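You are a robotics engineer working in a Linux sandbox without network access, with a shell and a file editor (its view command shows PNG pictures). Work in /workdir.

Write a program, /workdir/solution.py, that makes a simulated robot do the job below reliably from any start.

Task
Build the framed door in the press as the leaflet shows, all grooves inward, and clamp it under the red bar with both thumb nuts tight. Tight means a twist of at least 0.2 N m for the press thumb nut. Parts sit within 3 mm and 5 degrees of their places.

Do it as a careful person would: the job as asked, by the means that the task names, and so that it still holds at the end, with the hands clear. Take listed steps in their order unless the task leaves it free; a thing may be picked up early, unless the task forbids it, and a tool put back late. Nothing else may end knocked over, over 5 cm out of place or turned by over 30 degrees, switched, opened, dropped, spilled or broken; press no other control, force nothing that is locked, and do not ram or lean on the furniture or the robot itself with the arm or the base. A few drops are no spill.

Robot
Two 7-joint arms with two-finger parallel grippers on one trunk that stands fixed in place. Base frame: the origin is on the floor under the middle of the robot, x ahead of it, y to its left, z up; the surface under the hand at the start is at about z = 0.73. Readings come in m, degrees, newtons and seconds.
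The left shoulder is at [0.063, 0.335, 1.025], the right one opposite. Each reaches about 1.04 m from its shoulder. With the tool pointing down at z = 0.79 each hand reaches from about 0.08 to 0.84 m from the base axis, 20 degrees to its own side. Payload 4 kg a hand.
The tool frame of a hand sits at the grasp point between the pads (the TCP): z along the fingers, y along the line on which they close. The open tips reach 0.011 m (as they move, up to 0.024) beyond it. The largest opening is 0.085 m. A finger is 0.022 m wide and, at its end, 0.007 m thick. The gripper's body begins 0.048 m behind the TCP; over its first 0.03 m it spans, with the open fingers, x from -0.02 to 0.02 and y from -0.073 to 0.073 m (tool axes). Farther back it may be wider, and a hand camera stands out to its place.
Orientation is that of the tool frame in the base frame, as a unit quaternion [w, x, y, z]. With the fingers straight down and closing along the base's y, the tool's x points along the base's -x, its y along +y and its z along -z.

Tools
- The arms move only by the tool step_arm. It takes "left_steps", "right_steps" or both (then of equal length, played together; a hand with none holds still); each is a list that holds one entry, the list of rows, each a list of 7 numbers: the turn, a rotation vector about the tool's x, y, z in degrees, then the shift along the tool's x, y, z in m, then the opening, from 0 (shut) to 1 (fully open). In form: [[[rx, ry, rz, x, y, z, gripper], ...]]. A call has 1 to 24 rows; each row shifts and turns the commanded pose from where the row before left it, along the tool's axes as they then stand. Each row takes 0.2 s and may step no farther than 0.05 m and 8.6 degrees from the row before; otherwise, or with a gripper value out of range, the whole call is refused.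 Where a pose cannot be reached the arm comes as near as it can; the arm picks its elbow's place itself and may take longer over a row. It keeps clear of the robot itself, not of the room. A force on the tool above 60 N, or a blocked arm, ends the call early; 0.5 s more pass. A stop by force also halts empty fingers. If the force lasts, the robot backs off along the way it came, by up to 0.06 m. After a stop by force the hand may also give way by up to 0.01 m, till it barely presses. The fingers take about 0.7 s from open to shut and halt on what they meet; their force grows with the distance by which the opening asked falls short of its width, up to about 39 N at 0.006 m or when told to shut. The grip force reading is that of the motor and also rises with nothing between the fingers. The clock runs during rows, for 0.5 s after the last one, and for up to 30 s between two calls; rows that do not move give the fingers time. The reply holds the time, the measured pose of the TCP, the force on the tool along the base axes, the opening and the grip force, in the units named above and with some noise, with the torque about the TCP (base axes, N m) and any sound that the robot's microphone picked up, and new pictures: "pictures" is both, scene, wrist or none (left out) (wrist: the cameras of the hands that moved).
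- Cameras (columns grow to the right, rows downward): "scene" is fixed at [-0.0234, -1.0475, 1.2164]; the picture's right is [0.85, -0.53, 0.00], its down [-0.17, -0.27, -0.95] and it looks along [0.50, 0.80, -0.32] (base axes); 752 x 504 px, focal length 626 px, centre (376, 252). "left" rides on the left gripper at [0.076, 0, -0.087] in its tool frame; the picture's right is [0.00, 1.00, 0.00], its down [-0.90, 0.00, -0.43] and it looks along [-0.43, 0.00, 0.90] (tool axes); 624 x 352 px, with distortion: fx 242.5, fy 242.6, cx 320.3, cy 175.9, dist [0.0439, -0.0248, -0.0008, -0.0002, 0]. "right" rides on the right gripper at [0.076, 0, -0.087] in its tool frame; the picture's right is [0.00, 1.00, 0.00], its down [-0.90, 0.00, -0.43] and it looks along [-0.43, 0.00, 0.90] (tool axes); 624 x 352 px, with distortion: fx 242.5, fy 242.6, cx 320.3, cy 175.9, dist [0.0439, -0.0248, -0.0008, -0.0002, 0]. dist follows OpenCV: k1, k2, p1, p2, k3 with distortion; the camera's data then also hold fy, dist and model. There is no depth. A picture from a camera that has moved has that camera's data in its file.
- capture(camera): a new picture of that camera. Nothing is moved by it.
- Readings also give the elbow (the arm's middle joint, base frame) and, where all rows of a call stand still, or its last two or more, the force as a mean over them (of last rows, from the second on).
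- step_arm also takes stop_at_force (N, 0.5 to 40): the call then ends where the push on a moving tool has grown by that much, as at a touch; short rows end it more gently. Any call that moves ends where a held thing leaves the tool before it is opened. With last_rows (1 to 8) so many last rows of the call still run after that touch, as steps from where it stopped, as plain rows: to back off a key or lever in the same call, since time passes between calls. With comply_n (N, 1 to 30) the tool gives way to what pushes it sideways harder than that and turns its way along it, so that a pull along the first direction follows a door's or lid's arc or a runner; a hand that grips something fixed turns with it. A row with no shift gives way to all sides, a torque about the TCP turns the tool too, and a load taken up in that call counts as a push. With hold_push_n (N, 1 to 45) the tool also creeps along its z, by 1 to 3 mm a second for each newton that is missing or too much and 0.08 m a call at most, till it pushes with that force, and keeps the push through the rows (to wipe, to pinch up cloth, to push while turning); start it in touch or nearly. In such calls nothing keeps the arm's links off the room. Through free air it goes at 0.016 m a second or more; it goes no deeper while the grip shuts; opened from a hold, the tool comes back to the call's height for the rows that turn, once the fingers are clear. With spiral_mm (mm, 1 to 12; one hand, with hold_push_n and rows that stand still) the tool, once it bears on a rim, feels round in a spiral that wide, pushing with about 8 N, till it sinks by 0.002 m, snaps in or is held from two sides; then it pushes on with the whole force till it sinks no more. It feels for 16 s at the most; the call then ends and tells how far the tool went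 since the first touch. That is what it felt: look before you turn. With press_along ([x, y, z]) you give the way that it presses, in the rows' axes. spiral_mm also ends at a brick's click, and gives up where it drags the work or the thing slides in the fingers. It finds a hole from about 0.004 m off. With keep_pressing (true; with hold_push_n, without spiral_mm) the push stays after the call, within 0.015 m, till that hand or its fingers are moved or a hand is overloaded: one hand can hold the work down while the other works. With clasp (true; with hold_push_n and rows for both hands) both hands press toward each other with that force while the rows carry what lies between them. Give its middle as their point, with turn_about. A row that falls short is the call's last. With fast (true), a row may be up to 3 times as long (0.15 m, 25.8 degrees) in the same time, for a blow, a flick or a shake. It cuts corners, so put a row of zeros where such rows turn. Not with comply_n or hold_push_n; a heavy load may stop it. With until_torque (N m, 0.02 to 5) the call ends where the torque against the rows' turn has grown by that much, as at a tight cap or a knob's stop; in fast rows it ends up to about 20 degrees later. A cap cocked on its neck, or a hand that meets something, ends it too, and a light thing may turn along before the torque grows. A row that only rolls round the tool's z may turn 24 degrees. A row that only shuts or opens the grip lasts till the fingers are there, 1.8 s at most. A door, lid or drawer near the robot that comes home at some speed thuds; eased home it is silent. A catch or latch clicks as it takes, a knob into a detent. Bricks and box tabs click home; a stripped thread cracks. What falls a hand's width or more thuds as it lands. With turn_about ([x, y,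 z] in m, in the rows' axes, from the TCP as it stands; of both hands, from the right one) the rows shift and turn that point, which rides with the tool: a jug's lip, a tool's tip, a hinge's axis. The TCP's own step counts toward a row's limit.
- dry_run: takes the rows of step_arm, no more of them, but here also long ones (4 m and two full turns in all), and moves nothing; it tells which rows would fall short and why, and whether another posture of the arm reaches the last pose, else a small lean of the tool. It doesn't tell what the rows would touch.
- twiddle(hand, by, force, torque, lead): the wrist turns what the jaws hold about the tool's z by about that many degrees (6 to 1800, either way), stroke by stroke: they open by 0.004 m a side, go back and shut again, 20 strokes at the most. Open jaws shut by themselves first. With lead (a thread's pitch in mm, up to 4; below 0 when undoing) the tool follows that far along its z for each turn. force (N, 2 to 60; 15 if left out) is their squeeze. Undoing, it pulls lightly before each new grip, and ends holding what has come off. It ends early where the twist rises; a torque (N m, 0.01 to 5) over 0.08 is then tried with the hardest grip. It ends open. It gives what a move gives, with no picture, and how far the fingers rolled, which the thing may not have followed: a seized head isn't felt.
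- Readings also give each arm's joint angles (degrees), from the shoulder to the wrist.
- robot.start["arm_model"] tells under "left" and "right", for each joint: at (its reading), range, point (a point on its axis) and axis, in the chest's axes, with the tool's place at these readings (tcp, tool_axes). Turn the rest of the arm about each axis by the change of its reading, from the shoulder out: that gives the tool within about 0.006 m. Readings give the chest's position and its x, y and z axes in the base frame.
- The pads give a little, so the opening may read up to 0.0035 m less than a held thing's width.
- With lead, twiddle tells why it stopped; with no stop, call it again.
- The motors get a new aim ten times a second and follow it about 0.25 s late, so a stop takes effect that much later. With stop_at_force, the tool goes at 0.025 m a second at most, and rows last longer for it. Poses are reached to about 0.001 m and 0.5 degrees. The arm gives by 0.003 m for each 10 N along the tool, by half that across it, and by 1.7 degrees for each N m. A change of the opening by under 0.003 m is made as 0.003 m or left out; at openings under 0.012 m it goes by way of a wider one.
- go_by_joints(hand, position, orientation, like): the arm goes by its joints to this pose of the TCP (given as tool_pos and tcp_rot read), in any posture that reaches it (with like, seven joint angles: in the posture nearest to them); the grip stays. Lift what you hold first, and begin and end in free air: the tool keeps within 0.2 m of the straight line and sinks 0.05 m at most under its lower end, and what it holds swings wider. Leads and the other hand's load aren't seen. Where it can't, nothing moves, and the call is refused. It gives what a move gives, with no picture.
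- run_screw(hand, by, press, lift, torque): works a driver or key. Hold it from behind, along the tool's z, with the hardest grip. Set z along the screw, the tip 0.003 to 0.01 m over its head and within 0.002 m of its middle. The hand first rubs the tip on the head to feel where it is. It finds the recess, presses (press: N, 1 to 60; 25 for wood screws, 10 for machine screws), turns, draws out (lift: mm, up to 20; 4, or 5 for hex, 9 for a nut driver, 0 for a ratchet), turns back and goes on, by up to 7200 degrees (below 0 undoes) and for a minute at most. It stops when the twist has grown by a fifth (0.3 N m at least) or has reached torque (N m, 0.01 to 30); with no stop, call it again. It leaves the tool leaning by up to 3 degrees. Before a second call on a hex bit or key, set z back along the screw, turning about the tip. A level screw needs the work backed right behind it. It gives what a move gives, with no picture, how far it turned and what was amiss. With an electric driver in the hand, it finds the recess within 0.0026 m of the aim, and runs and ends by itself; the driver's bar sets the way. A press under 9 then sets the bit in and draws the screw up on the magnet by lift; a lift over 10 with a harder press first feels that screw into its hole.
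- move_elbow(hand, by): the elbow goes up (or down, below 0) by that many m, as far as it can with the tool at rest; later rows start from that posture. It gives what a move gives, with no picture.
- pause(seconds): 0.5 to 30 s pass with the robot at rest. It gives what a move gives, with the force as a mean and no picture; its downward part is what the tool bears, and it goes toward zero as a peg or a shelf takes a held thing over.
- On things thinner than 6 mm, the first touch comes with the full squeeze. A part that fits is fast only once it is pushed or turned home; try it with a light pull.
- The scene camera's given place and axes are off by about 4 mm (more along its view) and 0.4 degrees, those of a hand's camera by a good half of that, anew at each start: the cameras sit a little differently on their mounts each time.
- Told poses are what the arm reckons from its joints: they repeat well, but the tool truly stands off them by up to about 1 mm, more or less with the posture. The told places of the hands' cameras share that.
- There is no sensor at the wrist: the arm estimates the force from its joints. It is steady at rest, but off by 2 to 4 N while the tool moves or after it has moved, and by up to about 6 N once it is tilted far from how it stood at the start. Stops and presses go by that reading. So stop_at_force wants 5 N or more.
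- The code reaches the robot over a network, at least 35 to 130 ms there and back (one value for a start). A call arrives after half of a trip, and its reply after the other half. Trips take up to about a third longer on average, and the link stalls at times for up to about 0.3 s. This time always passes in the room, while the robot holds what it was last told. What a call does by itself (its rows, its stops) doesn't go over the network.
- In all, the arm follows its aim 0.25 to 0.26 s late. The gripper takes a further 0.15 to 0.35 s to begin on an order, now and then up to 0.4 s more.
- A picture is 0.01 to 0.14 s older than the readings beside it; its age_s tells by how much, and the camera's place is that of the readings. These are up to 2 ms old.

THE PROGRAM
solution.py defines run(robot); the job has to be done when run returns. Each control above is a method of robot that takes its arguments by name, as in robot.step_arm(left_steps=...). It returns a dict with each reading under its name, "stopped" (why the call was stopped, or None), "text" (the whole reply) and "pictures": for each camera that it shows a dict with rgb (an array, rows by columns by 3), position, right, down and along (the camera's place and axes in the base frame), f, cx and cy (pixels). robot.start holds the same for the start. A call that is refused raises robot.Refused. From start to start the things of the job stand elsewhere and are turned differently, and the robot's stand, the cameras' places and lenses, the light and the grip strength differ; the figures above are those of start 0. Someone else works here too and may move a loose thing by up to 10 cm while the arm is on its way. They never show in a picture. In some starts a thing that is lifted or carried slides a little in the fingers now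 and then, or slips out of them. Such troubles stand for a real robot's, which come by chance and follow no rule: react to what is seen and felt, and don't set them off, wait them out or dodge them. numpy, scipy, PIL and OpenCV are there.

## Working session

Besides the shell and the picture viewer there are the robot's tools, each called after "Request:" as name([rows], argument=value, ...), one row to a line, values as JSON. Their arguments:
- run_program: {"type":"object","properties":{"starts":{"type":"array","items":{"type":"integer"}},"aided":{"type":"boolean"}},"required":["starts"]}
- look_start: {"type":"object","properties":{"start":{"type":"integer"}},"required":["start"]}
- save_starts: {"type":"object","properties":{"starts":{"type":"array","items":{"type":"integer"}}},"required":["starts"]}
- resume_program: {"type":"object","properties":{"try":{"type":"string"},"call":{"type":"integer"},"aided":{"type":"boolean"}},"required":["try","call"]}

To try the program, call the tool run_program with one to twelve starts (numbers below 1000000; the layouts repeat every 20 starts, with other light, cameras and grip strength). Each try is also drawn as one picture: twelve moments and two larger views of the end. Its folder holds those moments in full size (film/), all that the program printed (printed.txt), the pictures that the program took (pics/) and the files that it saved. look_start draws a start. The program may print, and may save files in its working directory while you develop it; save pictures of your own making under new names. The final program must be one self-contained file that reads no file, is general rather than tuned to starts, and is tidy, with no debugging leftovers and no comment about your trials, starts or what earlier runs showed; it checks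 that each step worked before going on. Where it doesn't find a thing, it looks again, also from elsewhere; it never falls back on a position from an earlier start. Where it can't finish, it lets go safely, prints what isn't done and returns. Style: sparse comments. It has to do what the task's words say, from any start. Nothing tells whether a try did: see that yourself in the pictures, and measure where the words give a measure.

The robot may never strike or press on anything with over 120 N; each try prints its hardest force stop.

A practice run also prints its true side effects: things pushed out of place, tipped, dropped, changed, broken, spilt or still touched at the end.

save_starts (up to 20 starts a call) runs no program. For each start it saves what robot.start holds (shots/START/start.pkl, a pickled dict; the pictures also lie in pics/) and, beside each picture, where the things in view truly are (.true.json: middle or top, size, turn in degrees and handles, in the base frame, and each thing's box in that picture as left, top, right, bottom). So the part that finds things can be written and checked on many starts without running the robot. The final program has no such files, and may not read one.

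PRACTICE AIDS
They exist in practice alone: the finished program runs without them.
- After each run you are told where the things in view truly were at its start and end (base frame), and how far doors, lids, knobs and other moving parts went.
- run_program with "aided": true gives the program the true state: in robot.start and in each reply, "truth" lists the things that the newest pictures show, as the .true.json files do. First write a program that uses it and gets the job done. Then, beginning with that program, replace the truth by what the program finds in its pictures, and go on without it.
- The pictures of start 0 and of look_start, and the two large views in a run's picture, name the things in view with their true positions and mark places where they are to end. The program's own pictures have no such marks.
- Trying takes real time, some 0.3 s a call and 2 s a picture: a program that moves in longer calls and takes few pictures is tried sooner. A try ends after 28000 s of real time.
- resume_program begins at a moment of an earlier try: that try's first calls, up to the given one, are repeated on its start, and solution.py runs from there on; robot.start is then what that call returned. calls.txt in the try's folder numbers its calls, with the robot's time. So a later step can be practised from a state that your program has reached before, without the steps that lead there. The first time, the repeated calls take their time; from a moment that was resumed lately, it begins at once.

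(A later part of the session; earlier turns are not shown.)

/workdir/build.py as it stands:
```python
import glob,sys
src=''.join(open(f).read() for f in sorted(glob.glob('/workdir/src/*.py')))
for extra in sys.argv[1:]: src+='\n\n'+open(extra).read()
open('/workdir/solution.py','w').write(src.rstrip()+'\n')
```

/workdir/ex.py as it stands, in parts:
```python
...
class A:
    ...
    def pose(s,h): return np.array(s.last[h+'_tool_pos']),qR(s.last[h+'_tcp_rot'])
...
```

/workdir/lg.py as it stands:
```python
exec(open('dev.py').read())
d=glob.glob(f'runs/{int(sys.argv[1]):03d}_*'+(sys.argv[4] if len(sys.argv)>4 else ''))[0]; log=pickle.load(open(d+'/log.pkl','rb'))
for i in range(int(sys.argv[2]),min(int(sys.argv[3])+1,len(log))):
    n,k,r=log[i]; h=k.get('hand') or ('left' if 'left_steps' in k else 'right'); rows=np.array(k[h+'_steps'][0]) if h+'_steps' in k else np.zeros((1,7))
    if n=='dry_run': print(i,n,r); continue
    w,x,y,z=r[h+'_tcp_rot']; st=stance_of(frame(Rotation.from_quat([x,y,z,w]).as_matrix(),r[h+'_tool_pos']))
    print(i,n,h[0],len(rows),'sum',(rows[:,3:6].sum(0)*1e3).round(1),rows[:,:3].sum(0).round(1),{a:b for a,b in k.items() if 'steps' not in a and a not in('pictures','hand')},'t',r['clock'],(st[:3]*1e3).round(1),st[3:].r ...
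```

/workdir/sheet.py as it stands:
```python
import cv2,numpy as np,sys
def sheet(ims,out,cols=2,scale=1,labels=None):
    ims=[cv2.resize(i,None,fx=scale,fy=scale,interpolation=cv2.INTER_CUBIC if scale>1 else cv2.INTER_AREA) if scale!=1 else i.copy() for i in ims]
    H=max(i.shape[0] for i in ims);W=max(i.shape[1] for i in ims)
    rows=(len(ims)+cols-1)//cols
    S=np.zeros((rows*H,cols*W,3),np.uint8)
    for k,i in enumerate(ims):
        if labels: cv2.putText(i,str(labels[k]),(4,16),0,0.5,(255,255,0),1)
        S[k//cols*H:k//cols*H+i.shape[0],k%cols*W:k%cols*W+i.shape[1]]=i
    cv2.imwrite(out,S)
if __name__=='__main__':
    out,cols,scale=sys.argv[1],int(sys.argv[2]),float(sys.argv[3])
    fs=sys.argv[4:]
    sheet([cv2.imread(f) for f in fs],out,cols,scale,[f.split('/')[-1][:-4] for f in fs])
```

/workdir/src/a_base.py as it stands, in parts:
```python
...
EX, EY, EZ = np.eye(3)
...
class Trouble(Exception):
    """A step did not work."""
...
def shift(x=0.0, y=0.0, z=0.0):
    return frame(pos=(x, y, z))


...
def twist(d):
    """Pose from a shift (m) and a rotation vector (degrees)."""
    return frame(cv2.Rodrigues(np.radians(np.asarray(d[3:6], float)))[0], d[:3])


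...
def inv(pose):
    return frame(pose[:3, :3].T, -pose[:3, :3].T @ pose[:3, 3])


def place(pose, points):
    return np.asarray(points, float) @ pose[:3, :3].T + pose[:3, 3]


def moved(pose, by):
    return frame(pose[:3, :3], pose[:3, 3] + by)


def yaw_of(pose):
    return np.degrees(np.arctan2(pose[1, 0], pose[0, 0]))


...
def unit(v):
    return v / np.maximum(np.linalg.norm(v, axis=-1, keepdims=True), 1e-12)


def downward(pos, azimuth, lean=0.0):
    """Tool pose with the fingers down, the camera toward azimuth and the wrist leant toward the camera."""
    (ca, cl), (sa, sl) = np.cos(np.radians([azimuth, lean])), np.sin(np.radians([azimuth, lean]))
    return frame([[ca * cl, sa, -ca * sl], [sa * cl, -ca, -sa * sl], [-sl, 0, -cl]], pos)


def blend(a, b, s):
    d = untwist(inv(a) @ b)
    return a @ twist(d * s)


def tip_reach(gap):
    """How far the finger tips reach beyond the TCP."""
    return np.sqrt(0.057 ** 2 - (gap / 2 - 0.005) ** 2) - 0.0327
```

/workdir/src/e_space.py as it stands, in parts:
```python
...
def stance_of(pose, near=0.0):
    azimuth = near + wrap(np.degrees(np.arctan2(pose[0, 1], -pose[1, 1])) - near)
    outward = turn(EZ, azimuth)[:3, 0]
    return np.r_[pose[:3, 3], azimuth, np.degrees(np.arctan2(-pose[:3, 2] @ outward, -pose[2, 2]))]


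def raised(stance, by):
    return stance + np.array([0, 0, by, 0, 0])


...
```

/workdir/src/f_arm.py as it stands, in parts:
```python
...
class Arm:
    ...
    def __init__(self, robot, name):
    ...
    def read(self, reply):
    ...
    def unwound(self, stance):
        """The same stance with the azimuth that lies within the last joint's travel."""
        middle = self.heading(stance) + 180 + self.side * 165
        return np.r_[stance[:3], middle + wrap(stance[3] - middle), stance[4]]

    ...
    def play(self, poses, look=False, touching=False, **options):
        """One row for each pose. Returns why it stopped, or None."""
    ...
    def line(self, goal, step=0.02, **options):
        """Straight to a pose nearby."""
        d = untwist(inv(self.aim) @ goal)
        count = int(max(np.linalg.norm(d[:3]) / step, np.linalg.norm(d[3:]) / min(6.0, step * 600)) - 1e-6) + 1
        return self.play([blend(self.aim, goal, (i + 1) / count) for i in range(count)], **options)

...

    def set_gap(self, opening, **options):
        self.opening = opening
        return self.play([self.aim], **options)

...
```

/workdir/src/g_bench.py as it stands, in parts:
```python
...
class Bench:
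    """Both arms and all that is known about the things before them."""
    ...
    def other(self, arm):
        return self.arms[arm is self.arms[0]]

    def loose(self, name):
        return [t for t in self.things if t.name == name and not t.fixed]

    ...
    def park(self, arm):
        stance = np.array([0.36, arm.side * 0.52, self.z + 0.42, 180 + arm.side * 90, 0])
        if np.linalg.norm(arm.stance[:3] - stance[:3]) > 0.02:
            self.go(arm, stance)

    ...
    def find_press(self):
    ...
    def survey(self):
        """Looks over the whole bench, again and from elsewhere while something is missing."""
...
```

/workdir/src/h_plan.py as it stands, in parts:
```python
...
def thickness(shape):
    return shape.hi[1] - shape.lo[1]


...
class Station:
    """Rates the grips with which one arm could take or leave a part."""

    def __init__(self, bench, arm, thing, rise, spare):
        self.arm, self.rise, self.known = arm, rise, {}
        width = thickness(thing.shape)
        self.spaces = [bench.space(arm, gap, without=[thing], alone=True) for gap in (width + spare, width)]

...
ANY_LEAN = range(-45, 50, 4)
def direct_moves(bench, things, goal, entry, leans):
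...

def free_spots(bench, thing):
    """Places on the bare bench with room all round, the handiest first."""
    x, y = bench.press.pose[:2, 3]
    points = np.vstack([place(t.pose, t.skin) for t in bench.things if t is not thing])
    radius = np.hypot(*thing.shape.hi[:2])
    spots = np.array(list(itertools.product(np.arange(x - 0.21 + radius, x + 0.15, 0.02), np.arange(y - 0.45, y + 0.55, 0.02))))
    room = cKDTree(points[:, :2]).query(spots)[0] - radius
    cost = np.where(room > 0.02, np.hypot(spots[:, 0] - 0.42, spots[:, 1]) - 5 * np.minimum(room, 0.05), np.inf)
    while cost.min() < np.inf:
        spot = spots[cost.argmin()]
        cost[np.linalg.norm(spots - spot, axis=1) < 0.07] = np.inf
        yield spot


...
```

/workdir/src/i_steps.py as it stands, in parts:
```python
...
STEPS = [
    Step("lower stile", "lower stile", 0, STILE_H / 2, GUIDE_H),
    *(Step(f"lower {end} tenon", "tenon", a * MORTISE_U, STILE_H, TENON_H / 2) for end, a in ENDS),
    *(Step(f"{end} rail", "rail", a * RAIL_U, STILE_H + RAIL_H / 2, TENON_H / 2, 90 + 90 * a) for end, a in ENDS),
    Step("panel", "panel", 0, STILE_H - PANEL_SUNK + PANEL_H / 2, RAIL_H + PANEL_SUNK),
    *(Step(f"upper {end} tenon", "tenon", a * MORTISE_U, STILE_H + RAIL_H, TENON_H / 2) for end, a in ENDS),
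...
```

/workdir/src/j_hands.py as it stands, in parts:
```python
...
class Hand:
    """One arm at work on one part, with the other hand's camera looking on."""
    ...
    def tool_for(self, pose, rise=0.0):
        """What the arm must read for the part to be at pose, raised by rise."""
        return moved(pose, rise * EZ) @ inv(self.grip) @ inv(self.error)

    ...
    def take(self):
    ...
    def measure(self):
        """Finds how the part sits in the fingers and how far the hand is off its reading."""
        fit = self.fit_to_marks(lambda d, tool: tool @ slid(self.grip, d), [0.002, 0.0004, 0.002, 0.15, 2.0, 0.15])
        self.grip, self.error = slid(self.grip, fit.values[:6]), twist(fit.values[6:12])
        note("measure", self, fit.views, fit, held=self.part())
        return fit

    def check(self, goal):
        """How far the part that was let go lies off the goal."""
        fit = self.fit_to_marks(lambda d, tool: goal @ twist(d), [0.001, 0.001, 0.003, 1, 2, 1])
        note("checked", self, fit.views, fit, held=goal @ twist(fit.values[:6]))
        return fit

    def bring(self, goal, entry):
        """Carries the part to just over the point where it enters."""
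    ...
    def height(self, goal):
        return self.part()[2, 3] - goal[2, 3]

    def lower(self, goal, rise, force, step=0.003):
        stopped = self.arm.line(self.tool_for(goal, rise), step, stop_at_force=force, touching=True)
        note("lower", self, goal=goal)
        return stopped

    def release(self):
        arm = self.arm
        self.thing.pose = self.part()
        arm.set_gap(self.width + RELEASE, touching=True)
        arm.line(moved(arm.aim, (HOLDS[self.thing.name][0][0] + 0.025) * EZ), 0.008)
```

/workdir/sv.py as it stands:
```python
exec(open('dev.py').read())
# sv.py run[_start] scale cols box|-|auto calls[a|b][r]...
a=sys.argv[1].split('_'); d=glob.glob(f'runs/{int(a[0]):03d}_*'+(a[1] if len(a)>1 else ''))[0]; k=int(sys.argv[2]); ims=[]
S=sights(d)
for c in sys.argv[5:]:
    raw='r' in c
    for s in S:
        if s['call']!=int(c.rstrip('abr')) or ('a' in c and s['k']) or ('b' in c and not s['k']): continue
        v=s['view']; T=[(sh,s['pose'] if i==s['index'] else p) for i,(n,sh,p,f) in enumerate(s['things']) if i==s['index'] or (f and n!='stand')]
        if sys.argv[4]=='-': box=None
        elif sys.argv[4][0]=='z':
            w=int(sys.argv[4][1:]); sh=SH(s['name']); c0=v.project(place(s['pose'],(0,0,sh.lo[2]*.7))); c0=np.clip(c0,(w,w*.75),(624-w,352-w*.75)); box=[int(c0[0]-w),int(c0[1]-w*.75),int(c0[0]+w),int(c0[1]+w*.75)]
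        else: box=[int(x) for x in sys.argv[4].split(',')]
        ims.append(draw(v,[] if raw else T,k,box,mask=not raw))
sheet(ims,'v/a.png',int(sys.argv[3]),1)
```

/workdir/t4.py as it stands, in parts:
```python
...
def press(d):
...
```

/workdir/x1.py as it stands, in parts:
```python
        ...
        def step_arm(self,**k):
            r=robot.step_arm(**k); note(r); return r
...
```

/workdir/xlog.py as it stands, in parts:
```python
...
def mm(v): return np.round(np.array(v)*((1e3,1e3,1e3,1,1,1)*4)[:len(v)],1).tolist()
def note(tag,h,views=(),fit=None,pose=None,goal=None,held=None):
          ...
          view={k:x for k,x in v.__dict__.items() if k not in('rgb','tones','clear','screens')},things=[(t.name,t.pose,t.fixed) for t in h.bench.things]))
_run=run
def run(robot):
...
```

Request:
run_program(starts=[22], aided=true)

```text
start 22: the program ran to its end; ended at 148 s after 51 calls; force stops 0; side effects: frame tenon1 is still touched; picture: runs/010_start22/film.png
truly, at the start (base frame, m): door stile middle [0.301, 0.142, 0.752], turned -89.0 degrees; door stile middle [0.28, -0.196, 0.752], turned -90.0 degrees; door rail middle [0.348, 0.284, 0.78], turned -56.0 degrees; door rail middle [0.513, 0.34, 0.78], turned 92.0 degrees; loose tenon middle [0.414, 0.383, 0.755], turned -90.0 degrees; loose tenon middle [0.414, 0.331, 0.755], turned -90.0 degrees; loose tenon middle [0.414, 0.279, 0.755], turned -90.0 degrees; loose tenon middle [0.414, 0.227, 0.755], turned -90.0 degrees; centre panel middle [0.583, -0.35, 0.793], turned -87.0 degrees; clamp bar middle [0.361, -0.067, 0.741], turned -92.0 degrees; press thumb nut middle [0.294, -0.442, 0.739], turned -26.0 degrees; press thumb nut middle [0.45, -0.282, 0.739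], turned -92.0 degrees; leaflet middle [0.622, 0.365, 0.875], turned -90.0 degrees; rail holder middle [0.438, 0.305, 0.739], turned -90.0 degrees
truly, at the end (base frame, m): door stile middle [0.483, -0.03, 0.771], turned 90.0 degrees; door stile middle [0.28, -0.196, 0.752], turned -90.0 degrees; door rail middle [0.348, 0.284, 0.78], turned -56.0 degrees; door rail middle [0.513, 0.34, 0.78], turned 92.0 degrees; loose tenon middle [0.414, 0.383, 0.755], turned -90.0 degrees; loose tenon middle [0.483, -0.157, 0.802], turned -90.0 degrees; loose tenon middle [0.414, 0.279, 0.755], turned -90.0 degrees; loose tenon middle [0.414, 0.227, 0.755], turned -90.0 degrees; centre panel middle [0.583, -0.35, 0.793], turned -87.0 degrees; clamp bar middle [0.361, -0.067, 0.741], turned -92.0 degrees; press thumb nut middle [0.294, -0.442, 0.739], turned -26.0 degrees; press thumb nut middle [0.45, -0.282, 0.739], turned -92.0 degrees; panel holder middle [0.583, -0.35, 0.742], turned -87.0 degrees
missing []
== lower stile right [-90.   3.]
16 hover lower stile r d[-0.4 -0.4 0.2 0 0 0] 185/185
19 shut lower stile r gap18.1 F[1.0 1.0 -1.0] 
26 measure lower stile r 71/72 295/301 116/122 689/742 v[0.4 -0.1 0.4 0 0.2 -0.1] e[-0.2 0.4 0]
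28 lower lower stile r off[0.6 -0.1 17.6 -0.2 0 0] gap18.1 F[1.0 1.0 -2.0] 
32 checked lower stile r 185/185 302/313 263/272 612/655 v[-0.4 0 0.3 0 0 0.1] e[0 0.6 -0.1]
== lower right tenon left [90. 11.]
36 hover tenon l d[0.1 -0.2 0 0 0 2.5] 86/105
39 shut tenon l gap8.0 F[0 1.0 -1.0] 
46 measure tenon l 42/46 89/106 314/318 732/815 v[-0.6 0.1 0.9 0 0.3 0] e[0.4 -0.3 -0.1]
48 lower tenon l off[-0.3 -0.2 12.1 -0.1 0.1 -0.3] gap8.0 F[-1.0 2.0 -1.0] row 8 
49 lower tenon l off[-0.2 -0.3 9.5 -0.3 0.4 -0.2] gap8.0 F[0 1.0 0] row 11
51 measure tenon l 22/32 46/58 266/275 707/784 v[0.2 -0.1 -0.5 0 0.4 0] e[0.5 0.3 0.1]
```

```bash
cd /workdir; python lg.py 10 47 50 | cut -c1-190; python sv.py 10 1 2 - 26 46; cp v/a.png v/b.png; python sv.py 10 6 3 z45 46r 51r 46; python sheet.py v/a.png 1 1 v/b.png v/a.png
cat > solution.py <<'E'
import numpy as np
def run(robot):
    def go(rows,**k):
        r=robot.step_arm(left_steps=[rows],pictures='wrist',**k)
        t=[t for t in r['truth'] if t['name']=='loose tenon' and abs(t['centre'][0]-.483)<.02]
        print(len(rows),np.round(np.array(r['left_tool_pos'])*1e3,1),r['left_wrist_force'],r['left_moment'],(r['stopped'] or '')[:30],[(q['centre'],q['tilt']) for q in t])
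    s,c=np.sin(np.radians(11)),np.cos(np.radians(11))
    d=lambda a,g=0:[0,0,0,-a*s,0,a*c,g]
    for i in range(9): go([d(.003)]+[d(0)]*2)
E
```

```text
47 step_arm l 2 sum [1.3 0.3 4. ] [ 0.2 -0.3 -0.1] {} t 140.3 [ 482.1 -154.   847.4] [89.85 11.28] [-1.8, 0.7, -0.5] [0.0, -0.31, 0.06] 0.008  
48 step_arm l 9 sum [ 5.3  0.2 25.4] [ 0. -0. -0.] {'stop_at_force': 10} t 142.4 [ 483.  -153.3  837.6] [89.75 11.61] [-1.0, 1.5, -1.3] [-0.1, -0.07, -0.07] 0.008 stopped in row 8 (left hand
49 step_arm l 13 sum [ 4.9  0.1 23.7] [ 0. -0. -0.] {'stop_at_force': 20} t 145.2 [ 483.  -153.1  835. ] [89.86 11.86] [-0.3, 1.2, -0.2] [-0.24, -0.03, 0.07] 0.008 stopped in row 11 (left ha
50 step_arm l 3 sum [0. 0. 0.] [0. 0. 0.] {} t 146.4 [ 482.7 -153.2  835. ] [89.74 11.69] [1.6, -0.3, -0.5] [-0.15, -0.22, -0.02] 0.008  
```

View /workdir/v/a.png

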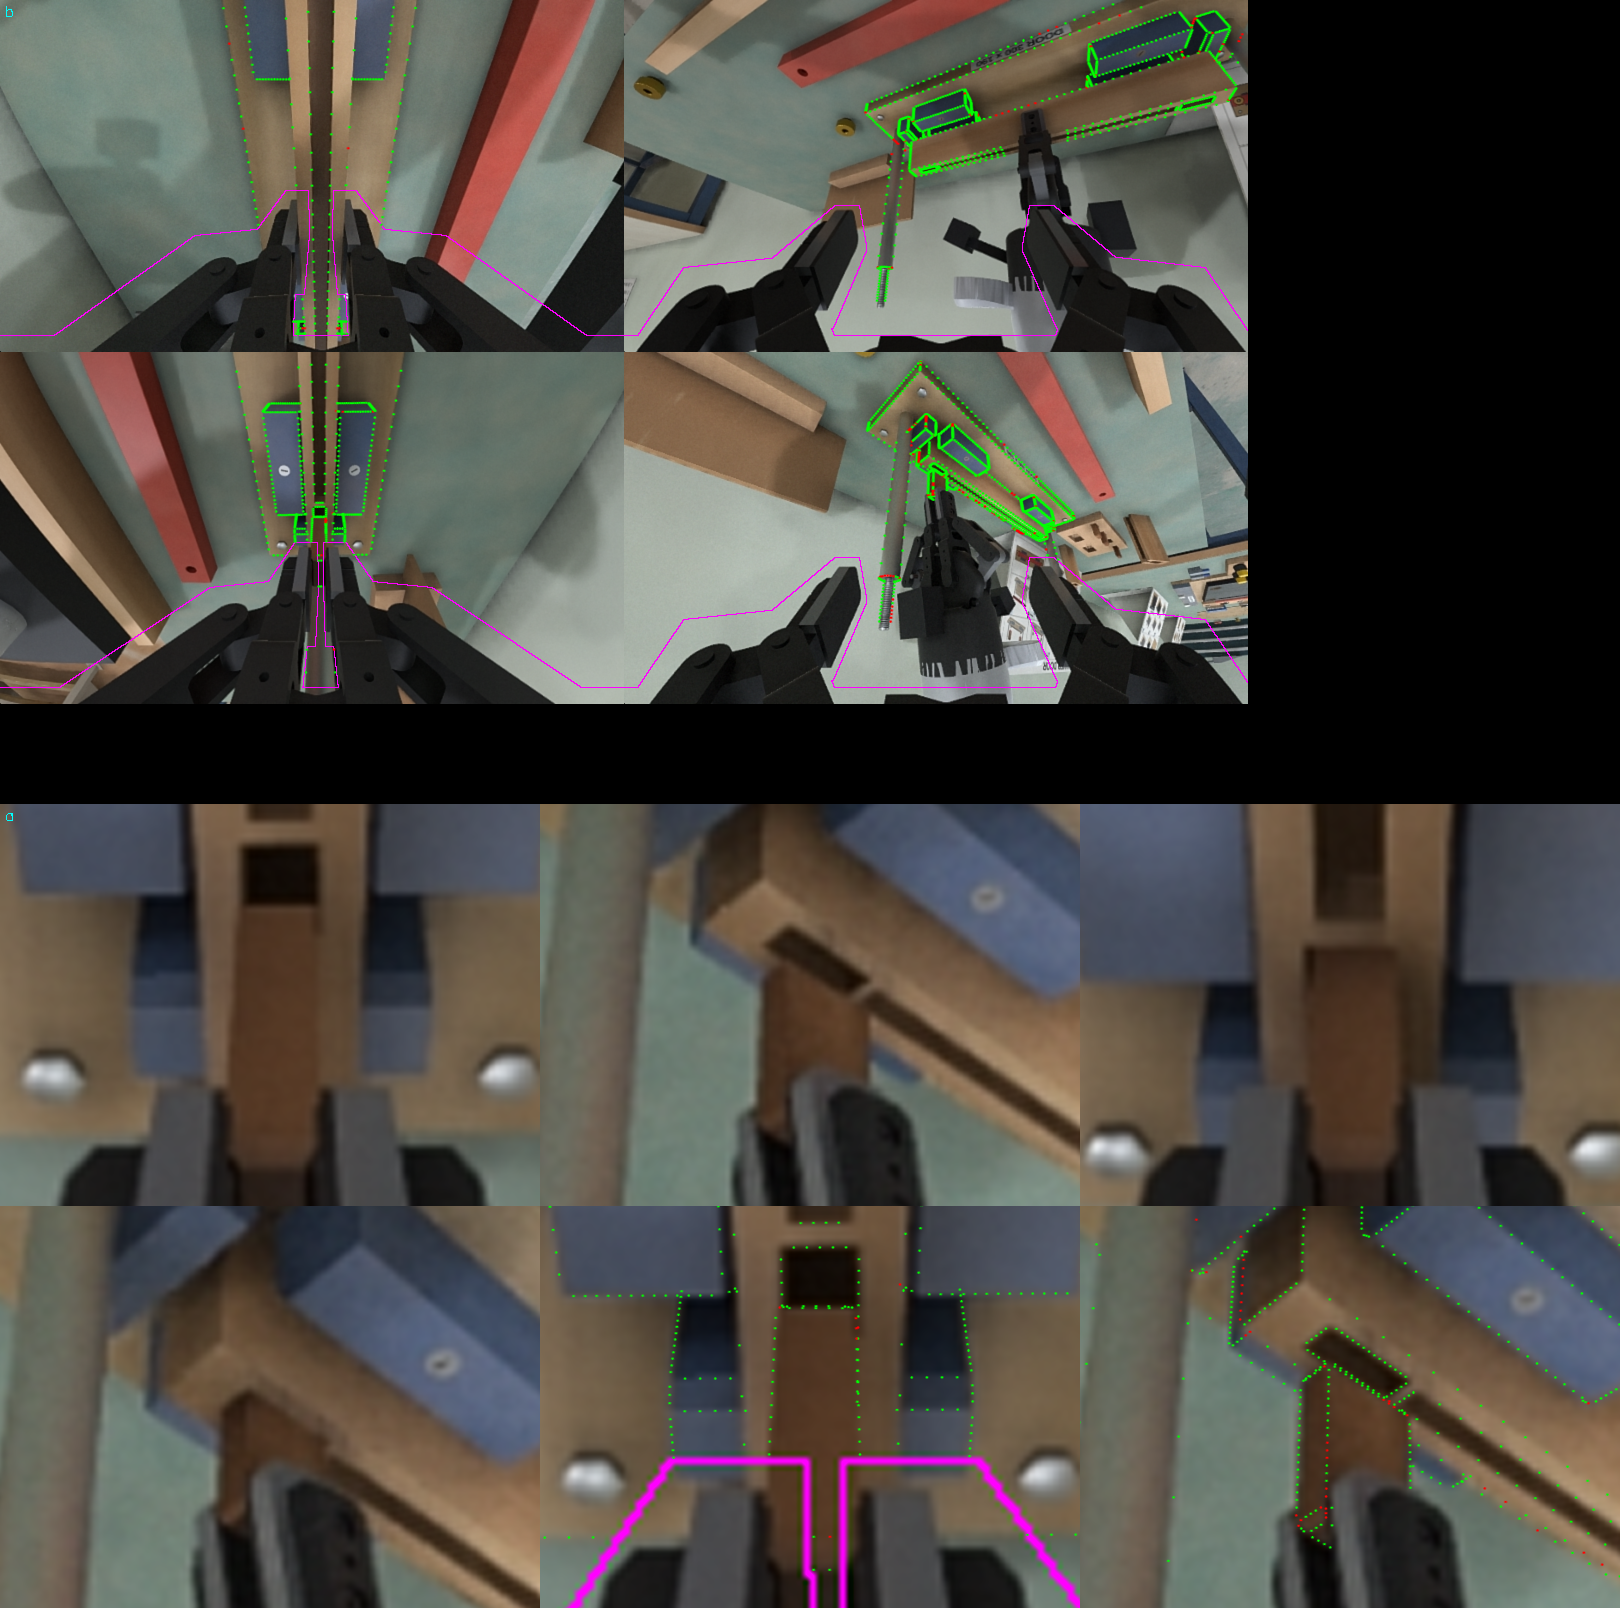

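Request:
resume_program(try="runs/010_start22", call=49, aided=true)

```text
start 22: the program ran to its end; ended at 156 s after 9 calls; force stops 0; side effects: frame tenon1 is still touched; picture: runs/011_start22/film.png
truly, at the start (base frame, m): door stile middle [0.301, 0.142, 0.752], turned -89.0 degrees; door stile middle [0.28, -0.196, 0.752], turned -90.0 degrees; door rail middle [0.348, 0.284, 0.78], turned -56.0 degrees; door rail middle [0.513, 0.34, 0.78], turned 92.0 degrees; loose tenon middle [0.414, 0.383, 0.755], turned -90.0 degrees; loose tenon middle [0.414, 0.331, 0.755], turned -90.0 degrees; loose tenon middle [0.414, 0.279, 0.755], turned -90.0 degrees; loose tenon middle [0.414, 0.227, 0.755], turned -90.0 degrees; centre panel middle [0.583, -0.35, 0.793], turned -87.0 degrees; clamp bar middle [0.361, -0.067, 0.741], turned -92.0 degrees; press thumb nut middle [0.294, -0.442, 0.739], turned -26.0 degrees; press thumb nut middle [0.45, -0.282, 0.739], turned -92.0 degrees; leaflet middle [0.622, 0.365, 0.875], turned -90.0 degrees; rail holder middle [0.438, 0.305, 0.739], turned -90.0 degrees
truly, at the end (base frame, m): door stile middle [0.483, -0.03, 0.771], turned 90.0 degrees; door stile middle [0.28, -0.196, 0.752], turned -90.0 degrees; door rail middle [0.348, 0.284, 0.78], turned -56.0 degrees; door rail middle [0.513, 0.34, 0.78], turned 92.0 degrees; loose tenon middle [0.414, 0.383, 0.755], turned -90.0 degrees; loose tenon middle [0.484, -0.158, 0.801], turned -90.0 degrees; loose tenon middle [0.414, 0.279, 0.755], turned -90.0 degrees; loose tenon middle [0.414, 0.227, 0.755], turned -90.0 degrees; centre panel middle [0.583, -0.35, 0.793], turned -87.0 degrees; clamp bar middle [0.361, -0.067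, 0.741], turned -92.0 degrees; press thumb nut middle [0.294, -0.442, 0.739], turned -26.0 degrees; press thumb nut middle [0.45, -0.282, 0.739], turned -92.0 degrees; panel holder middle [0.583, -0.35, 0.742], turned -87.0 degrees
3 [ 483.  -153.9  834.8] [-1.0, 3.2, 3.9] [-0.09, -0.2, -0.12]  [([0.483, -0.158, 0.802], 1)]
3 [ 483.  -154.   834.8] [-2.1, 5.9, 8.6] [0.01, -0.14, -0.12]  [([0.483, -0.158, 0.802], 1)]
3 [ 483.1 -154.3  834.7] [-3.9, 8.5, 11.5] [0.18, -0.02, -0.1]  [([0.483, -0.158, 0.802], 1)]
3 [ 483.3 -154.3  834.7] [-4.9, 11.1, 16.1] [0.21, 0.01, -0.09]  [([0.483, -0.158, 0.802], 1)]
3 [ 483.5 -154.5  834.5] [-5.3, 13.1, 20.0] [0.21, 0.03, -0.08]  [([0.483, -0.158, 0.802], 2)]
3 [ 484.  -155.7  833.6] [-6.7, 14.5, 21.8] [0.21, 0.01, -0.02]  [([0.484, -0.158, 0.802], 3)]
3 [ 484.3 -156.6  832.1] [-6.8, 15.2, 23.5] [-0.15, -0.16, -0.09]  [([0.484, -0.158, 0.801], 5)]
3 [ 483.9 -158.2  829. ] [-5.7, 13.6, 22.4] [0.02, 0.26, -0.07]  [([0.484, -0.158, 0.801], 4)]
3 [ 483.5 -160.4  824.6] [-7.3, 13.8, 21.1] [-0.22, 0.01, 0.22]  [([0.484, -0.158, 0.801], 4)]
```

```bash
cd /workdir; sed -i 's/0,0,0,-a\*s,0/0,0,0,a*s,0/' solution.py; sed -i 's/for i in range(9): go(\[d(.003)\]+\[d(0)\]\*2)/for i in range(10): go([d(.003)]+[d(0)]*2)/' solution.py
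```

```text
(no output)
```

Request:
resume_program(try="runs/010_start22", call=49, aided=true)

```text
start 22: the program ran to its end; ended at 157 s after 10 calls; force stops 0; side effects: frame tenon1 is still touched; picture: runs/012_start22/film.png
truly, at the start (base frame, m): door stile middle [0.301, 0.142, 0.752], turned -89.0 degrees; door stile middle [0.28, -0.196, 0.752], turned -90.0 degrees; door rail middle [0.348, 0.284, 0.78], turned -56.0 degrees; door rail middle [0.513, 0.34, 0.78], turned 92.0 degrees; loose tenon middle [0.414, 0.383, 0.755], turned -90.0 degrees; loose tenon middle [0.414, 0.331, 0.755], turned -90.0 degrees; loose tenon middle [0.414, 0.279, 0.755], turned -90.0 degrees; loose tenon middle [0.414, 0.227, 0.755], turned -90.0 degrees; centre panel middle [0.583, -0.35, 0.793], turned -87.0 degrees; clamp bar middle [0.361, -0.067, 0.741], turned -92.0 degrees; press thumb nut middle [0.294, -0.442, 0.739], turned -26.0 degrees; press thumb nut middle [0.45, -0.282, 0.739], turned -92.0 degrees; leaflet middle [0.622, 0.365, 0.875], turned -90.0 degrees; rail holder middle [0.438, 0.305, 0.739], turned -90.0 degrees
truly, at the end (base frame, m): door stile middle [0.483, -0.03, 0.77], turned 90.0 degrees; door stile middle [0.28, -0.196, 0.752], turned -90.0 degrees; door rail middle [0.348, 0.284, 0.78], turned -56.0 degrees; door rail middle [0.513, 0.34, 0.78], turned 92.0 degrees; loose tenon middle [0.414, 0.383, 0.755], turned -90.0 degrees; loose tenon middle [0.483, -0.158, 0.793], turned -90.0 degrees; loose tenon middle [0.414, 0.279, 0.755], turned -90.0 degrees; loose tenon middle [0.414, 0.227, 0.755], turned -90.0 degrees; centre panel middle [0.583, -0.35, 0.793], turned -87.0 degrees; clamp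 bar middle [0.361, -0.067, 0.741], turned -92.0 degrees; press thumb nut middle [0.294, -0.442, 0.739], turned -26.0 degrees; press thumb nut middle [0.45, -0.282, 0.739], turned -92.0 degrees; panel holder middle [0.583, -0.35, 0.742], turned -87.0 degrees
3 [ 483.1 -153.4  834.8] [0.0, 2.1, 3.3] [-0.1, -0.21, 0.05]  [([0.483, -0.157, 0.802], 1)]
3 [ 483.1 -153.4  834.8] [-1.3, 2.3, 7.6] [-0.04, -0.17, 0.07]  [([0.483, -0.157, 0.802], 1)]
3 [ 483.1 -153.3  834.8] [-2.4, 3.6, 11.9] [-0.01, -0.11, 0.07]  [([0.483, -0.157, 0.802], 1)]
3 [ 483.2 -153.3  834.7] [-3.7, 4.8, 16.1] [0.01, -0.07, 0.08]  [([0.483, -0.157, 0.802], 1)]
3 [ 483.5 -153.4  834.6] [-4.5, 6.0, 20.1] [0.02, -0.04, 0.08]  [([0.483, -0.157, 0.802], 1)]
3 [ 483.3 -153.7  831.3] [-4.7, 5.5, 18.9] [-0.1, -0.2, 0.06]  [([0.483, -0.158, 0.799], 1)]
3 [ 483.5 -154.1  829. ] [-4.1, 5.2, 18.6] [-0.22, -0.2, -0.04]  [([0.483, -0.158, 0.797], 1)]
3 [ 483.3 -153.9  825.5] [-3.6, 4.7, 18.2] [-0.18, -0.05, 0.05]  [([0.483, -0.158, 0.793], 1)]
3 [ 483.3 -154.   824.8] [-5.3, 5.2, 20.4] [-0.08, -0.3, 0.16]  [([0.483, -0.158, 0.793], 1)]
3 [ 483.3 -154.   824.8] [-6.8, 6.9, 25.8] [-0.05, -0.24, 0.15]  [([0.483, -0.158, 0.793], 1)]
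```

```bash
cd /workdir; cat > solution.py <<'E'
import numpy as np
def run(robot):
    def go(rows,**k):
        r=robot.step_arm(left_steps=[rows],pictures='wrist',**k)
        t=[t for t in r['truth'] if t['name']=='loose tenon' and abs(t['centre'][0]-.483)<.02]
        print(len(rows),r['clock'],np.round(np.array(r['left_tool_pos'])*1e3,1),r['left_wrist_force'],r['left_moment'],(r['stopped'] or ''),[(q['centre'],q['tilt']) for q in t],{a:b for a,b in r.items() if not a.startswith(('left','right','chest','pictures','truth','clock','stopped','text'))})
    s,c=np.sin(np.radians(11)),np.cos(np.radians(11))
    d=lambda a,g=0:[0,0,0,a*s,0,a*c,g]
    go([d(0)]*8,hold_push_n=15,press_along=[s,0,c])
    go([d(0)]*3)
    go([d(0)]*10,hold_push_n=30,press_along=[s,0,c])
    go([d(0)]*3)
    go([d(0)]*10,hold_push_n=45,press_along=[s,0,c])
    go([d(0)]*3)
    go([d(0,.2)]*3)
    go([d(-.01,.2)]*3)
E
```

```text
(no output)
```

Request:
resume_program(try="runs/010_start22", call=48, aided=true)

```text
start 22: the program ran to its end; ended at 158 s after 8 calls; force stops 0; side effects: frame stile0 is still touched; picture: runs/013_start22/film.png
truly, at the start (base frame, m): door stile middle [0.301, 0.142, 0.752], turned -89.0 degrees; door stile middle [0.28, -0.196, 0.752], turned -90.0 degrees; door rail middle [0.348, 0.284, 0.78], turned -56.0 degrees; door rail middle [0.513, 0.34, 0.78], turned 92.0 degrees; loose tenon middle [0.414, 0.383, 0.755], turned -90.0 degrees; loose tenon middle [0.414, 0.331, 0.755], turned -90.0 degrees; loose tenon middle [0.414, 0.279, 0.755], turned -90.0 degrees; loose tenon middle [0.414, 0.227, 0.755], turned -90.0 degrees; centre panel middle [0.583, -0.35, 0.793], turned -87.0 degrees; clamp bar middle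 [0.361, -0.067, 0.741], turned -92.0 degrees; press thumb nut middle [0.294, -0.442, 0.739], turned -26.0 degrees; press thumb nut middle [0.45, -0.282, 0.739], turned -92.0 degrees; leaflet middle [0.622, 0.365, 0.875], turned -90.0 degrees; rail holder middle [0.438, 0.305, 0.739], turned -90.0 degrees
truly, at the end (base frame, m): door stile middle [0.483, -0.03, 0.778], turned 90.0 degrees; door stile middle [0.28, -0.196, 0.752], turned -90.0 degrees; door rail middle [0.348, 0.284, 0.78], turned -56.0 degrees; door rail middle [0.513, 0.34, 0.78], turned 92.0 degrees; loose tenon middle [0.414, 0.383, 0.755], turned -90.0 degrees; loose tenon middle [0.483, -0.156, 0.806], turned -90.0 degrees; loose tenon middle [0.414, 0.279, 0.755], turned -90.0 degrees; loose tenon middle [0.414, 0.227, 0.755], turned -90.0 degrees; centre panel middle [0.583, -0.35, 0.793], turned -87.0 degrees; clamp bar middle [0.361, -0.067, 0.741], turned -92.0 degrees; press thumb nut middle [0.294, -0.442, 0.739], turned -26.0 degrees; press thumb nut middle [0.45, -0.282, 0.739], turned -92.0 degrees; panel holder middle [0.583, -0.35, 0.742], turned -87.0 degrees
8 144.6 [ 483.2 -153.4  834.9] [-2.8, 5.7, 15.0] [0.13, -0.05, -0.04]  [([0.483, -0.157, 0.802], 1)] {}
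3 145.8 [ 483.2 -153.5  834.9] [-2.6, 5.6, 15.0] [0.1, -0.05, -0.04]  [([0.484, -0.157, 0.802], 1)] {}
10 148.4 [ 483.5 -154.9  821.6] [-6.2, 8.4, 27.9] [-0.18, 0.09, -0.05]  [([0.484, -0.158, 0.793], 0)] {}
3 149.5 [ 483.5 -154.9  821.5] [-6.2, 8.3, 27.8] [-0.2, 0.07, -0.05]  [([0.484, -0.158, 0.793], 0)] {}
10 152.1 [ 483.4 -155.3  818.8] [-13.2, 13.0, 44.9] [0.16, -0.01, 0.08]  [([0.484, -0.158, 0.792], 0)] {}
3 153.3 [ 483.4 -155.3  818.8] [-13.3, 13.1, 45.0] [0.15, 0.0, 0.09]  [([0.484, -0.158, 0.792], 0)] {}
3 155.7 [ 483.4 -154.8  818.9] [-1.5, 2.5, -2.0] [-0.43, -0.38, 0.03]  [([0.484, -0.157, 0.793], 0)] {}
3 157.7 [ 482.6 -152.8  815.8] [-1.1, 2.2, -3.7] [-0.33, -0.28, -0.12]  [([0.483, -0.156, 0.806], 2)] {}
```

```bash
cd /workdir
python - <<'E'
s=open('src/f_arm.py').read()
s=s.replace('''    def set_gap(self''','''    def push(self, home, limit, beyond=0.0015):
        """Presses straight down, keeping side forces off, till the tool rests at height home or bears limit (N)."""
        start, rest, base = self.tool[:3, 3], self.force * (1, 1, 0), self.aim
        inward = unit((self.shoulder - start) * (1, 1, 0))
        sunk, last = np.zeros(3), np.inf
        for _ in range(30):
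            force, z = self.force - rest, self.tool[2, 3]
            if force[2] > limit - 2 or z < home - beyond or (z < home + 0.001 and last - z < 0.0005 and force[2] > 12):
                break
            down, last = np.clip((limit - force[2]) / 2500, 0.002, 0.006), z
            sunk += (0.6 * (start - self.tool[:3, 3]) + force / 4000) * (1, 1, 0) + down * (0.25 * inward - EZ)
            stopped = self.play([blend(self.aim, moved(base, sunk), 0.5), moved(base, sunk)], touching=True)
            trace(self, start, sunk, home)
            if stopped:
                break
        self.line(moved(base, EZ * (self.tool[2, 3] - base[2, 3])), 0.008, touching=True)

    def set_gap(self''')
open('src/f_arm.py','w').write(s)
s=open('src/h_plan.py').read()
s=s.replace('''    def __init__(self, bench, arm, thing, rise, spare):
        self.arm, self.rise, self.known = arm, rise, {}
        width = thickness(thing.shape)
''','''    def __init__(self, bench, arm, thing, rise, spare, shut=False):
        self.arm, self.rise, self.known = arm, rise, {}
        width = 0 if shut else thickness(thing.shape)
''')
s=s.replace('''def free_spots(''','''def pressing_pose(bench, thing, point, rise):
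    """The arm and tool pose that put the lowest edge of the shut finger tips on a point of the thing."""
    options = []
    for arm in bench.arms:
        station = Station(bench, arm, thing, rise, 0, shut=True)
        for side, lean in itertools.product((0, 180), (a for a in ANY_LEAN if abs(a) > 6)):
            tool = downward(point, yaw_of(thing.pose) + side, lean) @ shift(-0.0105 * np.sign(lean), 0, -tip_reach(0))
            cost = abs(lean) / 50 + station.cost(station.reach, tool) + station.cost(station.room, tool)
            options.append((cost + 0.3 * (np.linalg.norm(arm.tool[:3, 3] - point) > 0.12), arm, tool))
    cost, arm, tool = min(options, key=lambda option: option[0])
    if cost == np.inf:
        raise Trouble("no hand can press on the %s" % thing.name)
    return arm, tool


def free_spots(''')
open('src/h_plan.py','w').write(s)
s=open('src/j_hands.py').read()
s+='''
    def seat(self, goal, limit=24):
        self.arm.push(self.tool_for(goal)[2, 3], limit)
        note("seat", self, goal=goal)


def press_down(bench, thing, point, high, limit=54):
    """Presses the thing with shut fingers, from high over point down to it. Returns how high it stays."""
    arm, tool = pressing_pose(bench, thing, point, high + 0.01)
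    if np.linalg.norm(arm.tool[:3, 3] - point) > 0.12:
        bench.park(bench.other(arm))
    arm.opening = 0.0
    bench.go(arm, raised(arm.unwound(stance_of(tool)), high + 0.02))
    arm.line(moved(tool, (high + 0.003) * EZ), 0.005)
    arm.push(tool[2, 3], limit)
    left = arm.tool[2, 3] - tool[2, 3]
    arm.line(moved(tool, (max(left, 0) + 0.03) * EZ), 0.008)
    return left
'''
open('src/j_hands.py','w').write(s)
s=open('xlog.py').read()
s=s.replace("_run=run","""TRACE=True
def trace(a,start,sunk,home):
    if TRACE: print('   ',mm([*(a.tool[:2,3]-start[:2]),a.tool[2,3]-home]),mm(sunk),a.force.round().astype(int).tolist(),a.stopped or '')
_run=run""")
open('xlog.py','w').write(s)
E
cat > x2.py <<'E'
def run(robot):
    b=Bench(robot); b.find_press(); print('missing',b.survey())
    for st in STEPS[:10]:
        goal=b.press.pose@st.home
        m=next(direct_moves(b,b.loose(st.name),goal,st.entry,st.leans))
        print('==',st.label,m.arm.name,stance_of(m.goal@inv(m.grip))[3:].round())
        h=Hand(b,m); h.take()
        h.bring(m.goal,st.entry)
        if st.name=='lower stile': h.lower(m.goal,0.017,10,0.0015)
        else:
            h.lower(m.goal,-0.003,10)
            if h.height(m.goal)>st.entry-0.003: 
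                h.measure(); return
            h.seat(m.goal,15 if st.label=='lower left tenon' else 24)
        h.release(); f=h.check(m.goal); m.thing.pose=m.goal@twist(f.values[:6])
        if f.values[2]>0.0012:
            print('pressed',press_down(b,m.thing,place(m.goal,(0,0,m.thing.shape.hi[2])),f.values[2])); h.check(m.goal)
        m.thing.pose=m.goal; m.thing.fixed=True
E
python build.py x2.py xlog.py
```

```text
(no output)
```

Request:
run_program(starts=[22], aided=true)

```text
start 22: the program crashed; ended at 77 s after 21 calls; force stops 0; side effects: none; picture: runs/014_start22/film.png
truly, at the start (base frame, m): door stile middle [0.301, 0.142, 0.752], turned -89.0 degrees; door stile middle [0.28, -0.196, 0.752], turned -90.0 degrees; door rail middle [0.348, 0.284, 0.78], turned -56.0 degrees; door rail middle [0.513, 0.34, 0.78], turned 92.0 degrees; loose tenon middle [0.414, 0.383, 0.755], turned -90.0 degrees; loose tenon middle [0.414, 0.331, 0.755], turned -90.0 degrees; loose tenon middle [0.414, 0.279, 0.755], turned -90.0 degrees; loose tenon middle [0.414, 0.227, 0.755], turned -90.0 degrees; centre panel middle [0.583, -0.35, 0.793], turned -87.0 degrees; clamp bar middle [0.361, -0.067, 0.741], turned -92.0 degrees; press thumb nut middle [0.294, -0.442, 0.739], turned -26.0 degrees; press thumb nut middle [0.45, -0.282, 0.739], turned -92.0 degrees; leaflet middle [0.622, 0.365, 0.875], turned -90.0 degrees; rail holder middle [0.438, 0.305, 0.739], turned -90.0 degrees
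truly, at the end (base frame, m): door stile middle [0.313, 0.138, 0.752], turned -93.0 degrees; door stile middle [0.28, -0.196, 0.752], turned -90.0 degrees; door rail middle [0.36, 0.289, 0.78], turned -73.0 degrees; door rail middle [0.513, 0.34, 0.78], turned 92.0 degrees; loose tenon middle [0.414, 0.331, 0.755], turned -90.0 degrees; loose tenon middle [0.414, 0.279, 0.755], turned -90.0 degrees; loose tenon middle [0.414, 0.227, 0.755], turned -90.0 degrees; centre panel middle [0.583, -0.35, 0.793], turned -87.0 degrees; clamp bar middle [0.361, -0.067, 0.741], turned -92.0 degrees; press thumb nut middle [0.294, -0.442, 0.739], turned -26.0 degrees; press thumb nut middle [0.45, -0.282, 0.739], turned -92.0 degrees; rail holder middle [0.438, 0.305, 0.739], turned -90.0 degrees; leaflet middle [0.622, 0.365, 0.875], turned -90.0 degrees
missing []
== lower stile right [-90.   3.]
16 hover lower stile r d[0.1 -0.1 0.1 0 0 0] 185/185
19 shut lower stile r gap18.1 F[2.0 1.0 -2.0] 
Traceback (most recent call last):
  File "solution.py", line 1480, in run
    try: _run(Logged(robot))
         ~~~~^^^^^^^^^^^^^^^
  File "solution.py", line 1437, in run
    h.bring(m.goal,st.entry)
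    ~~~~~~~^^^^^^^^^^^^^^^^^
  File "solution.py", line 1387, in bring
    self.bench.go(arm, raised(self.stance_for(goal), entry + 0.025), self.thing, self.grip)
    ~~~~~~~~~~~~~^^^^^^^^^^^^^^^^^^^^^^^^^^^^^^^^^^^^^^^^^^^^^^^^^^^^^^^^^^^^^^^^^^^^^^^^^^
  File "solution.py", line 969, in go
    raise Trouble("the %s hand was stopped: %s" % (arm.name, arm.stopped))
<run_path>.Trouble: the right hand was stopped: stopped in row 5 (right hand): the held thing left the tool; the commanded pose is now the measured one
```

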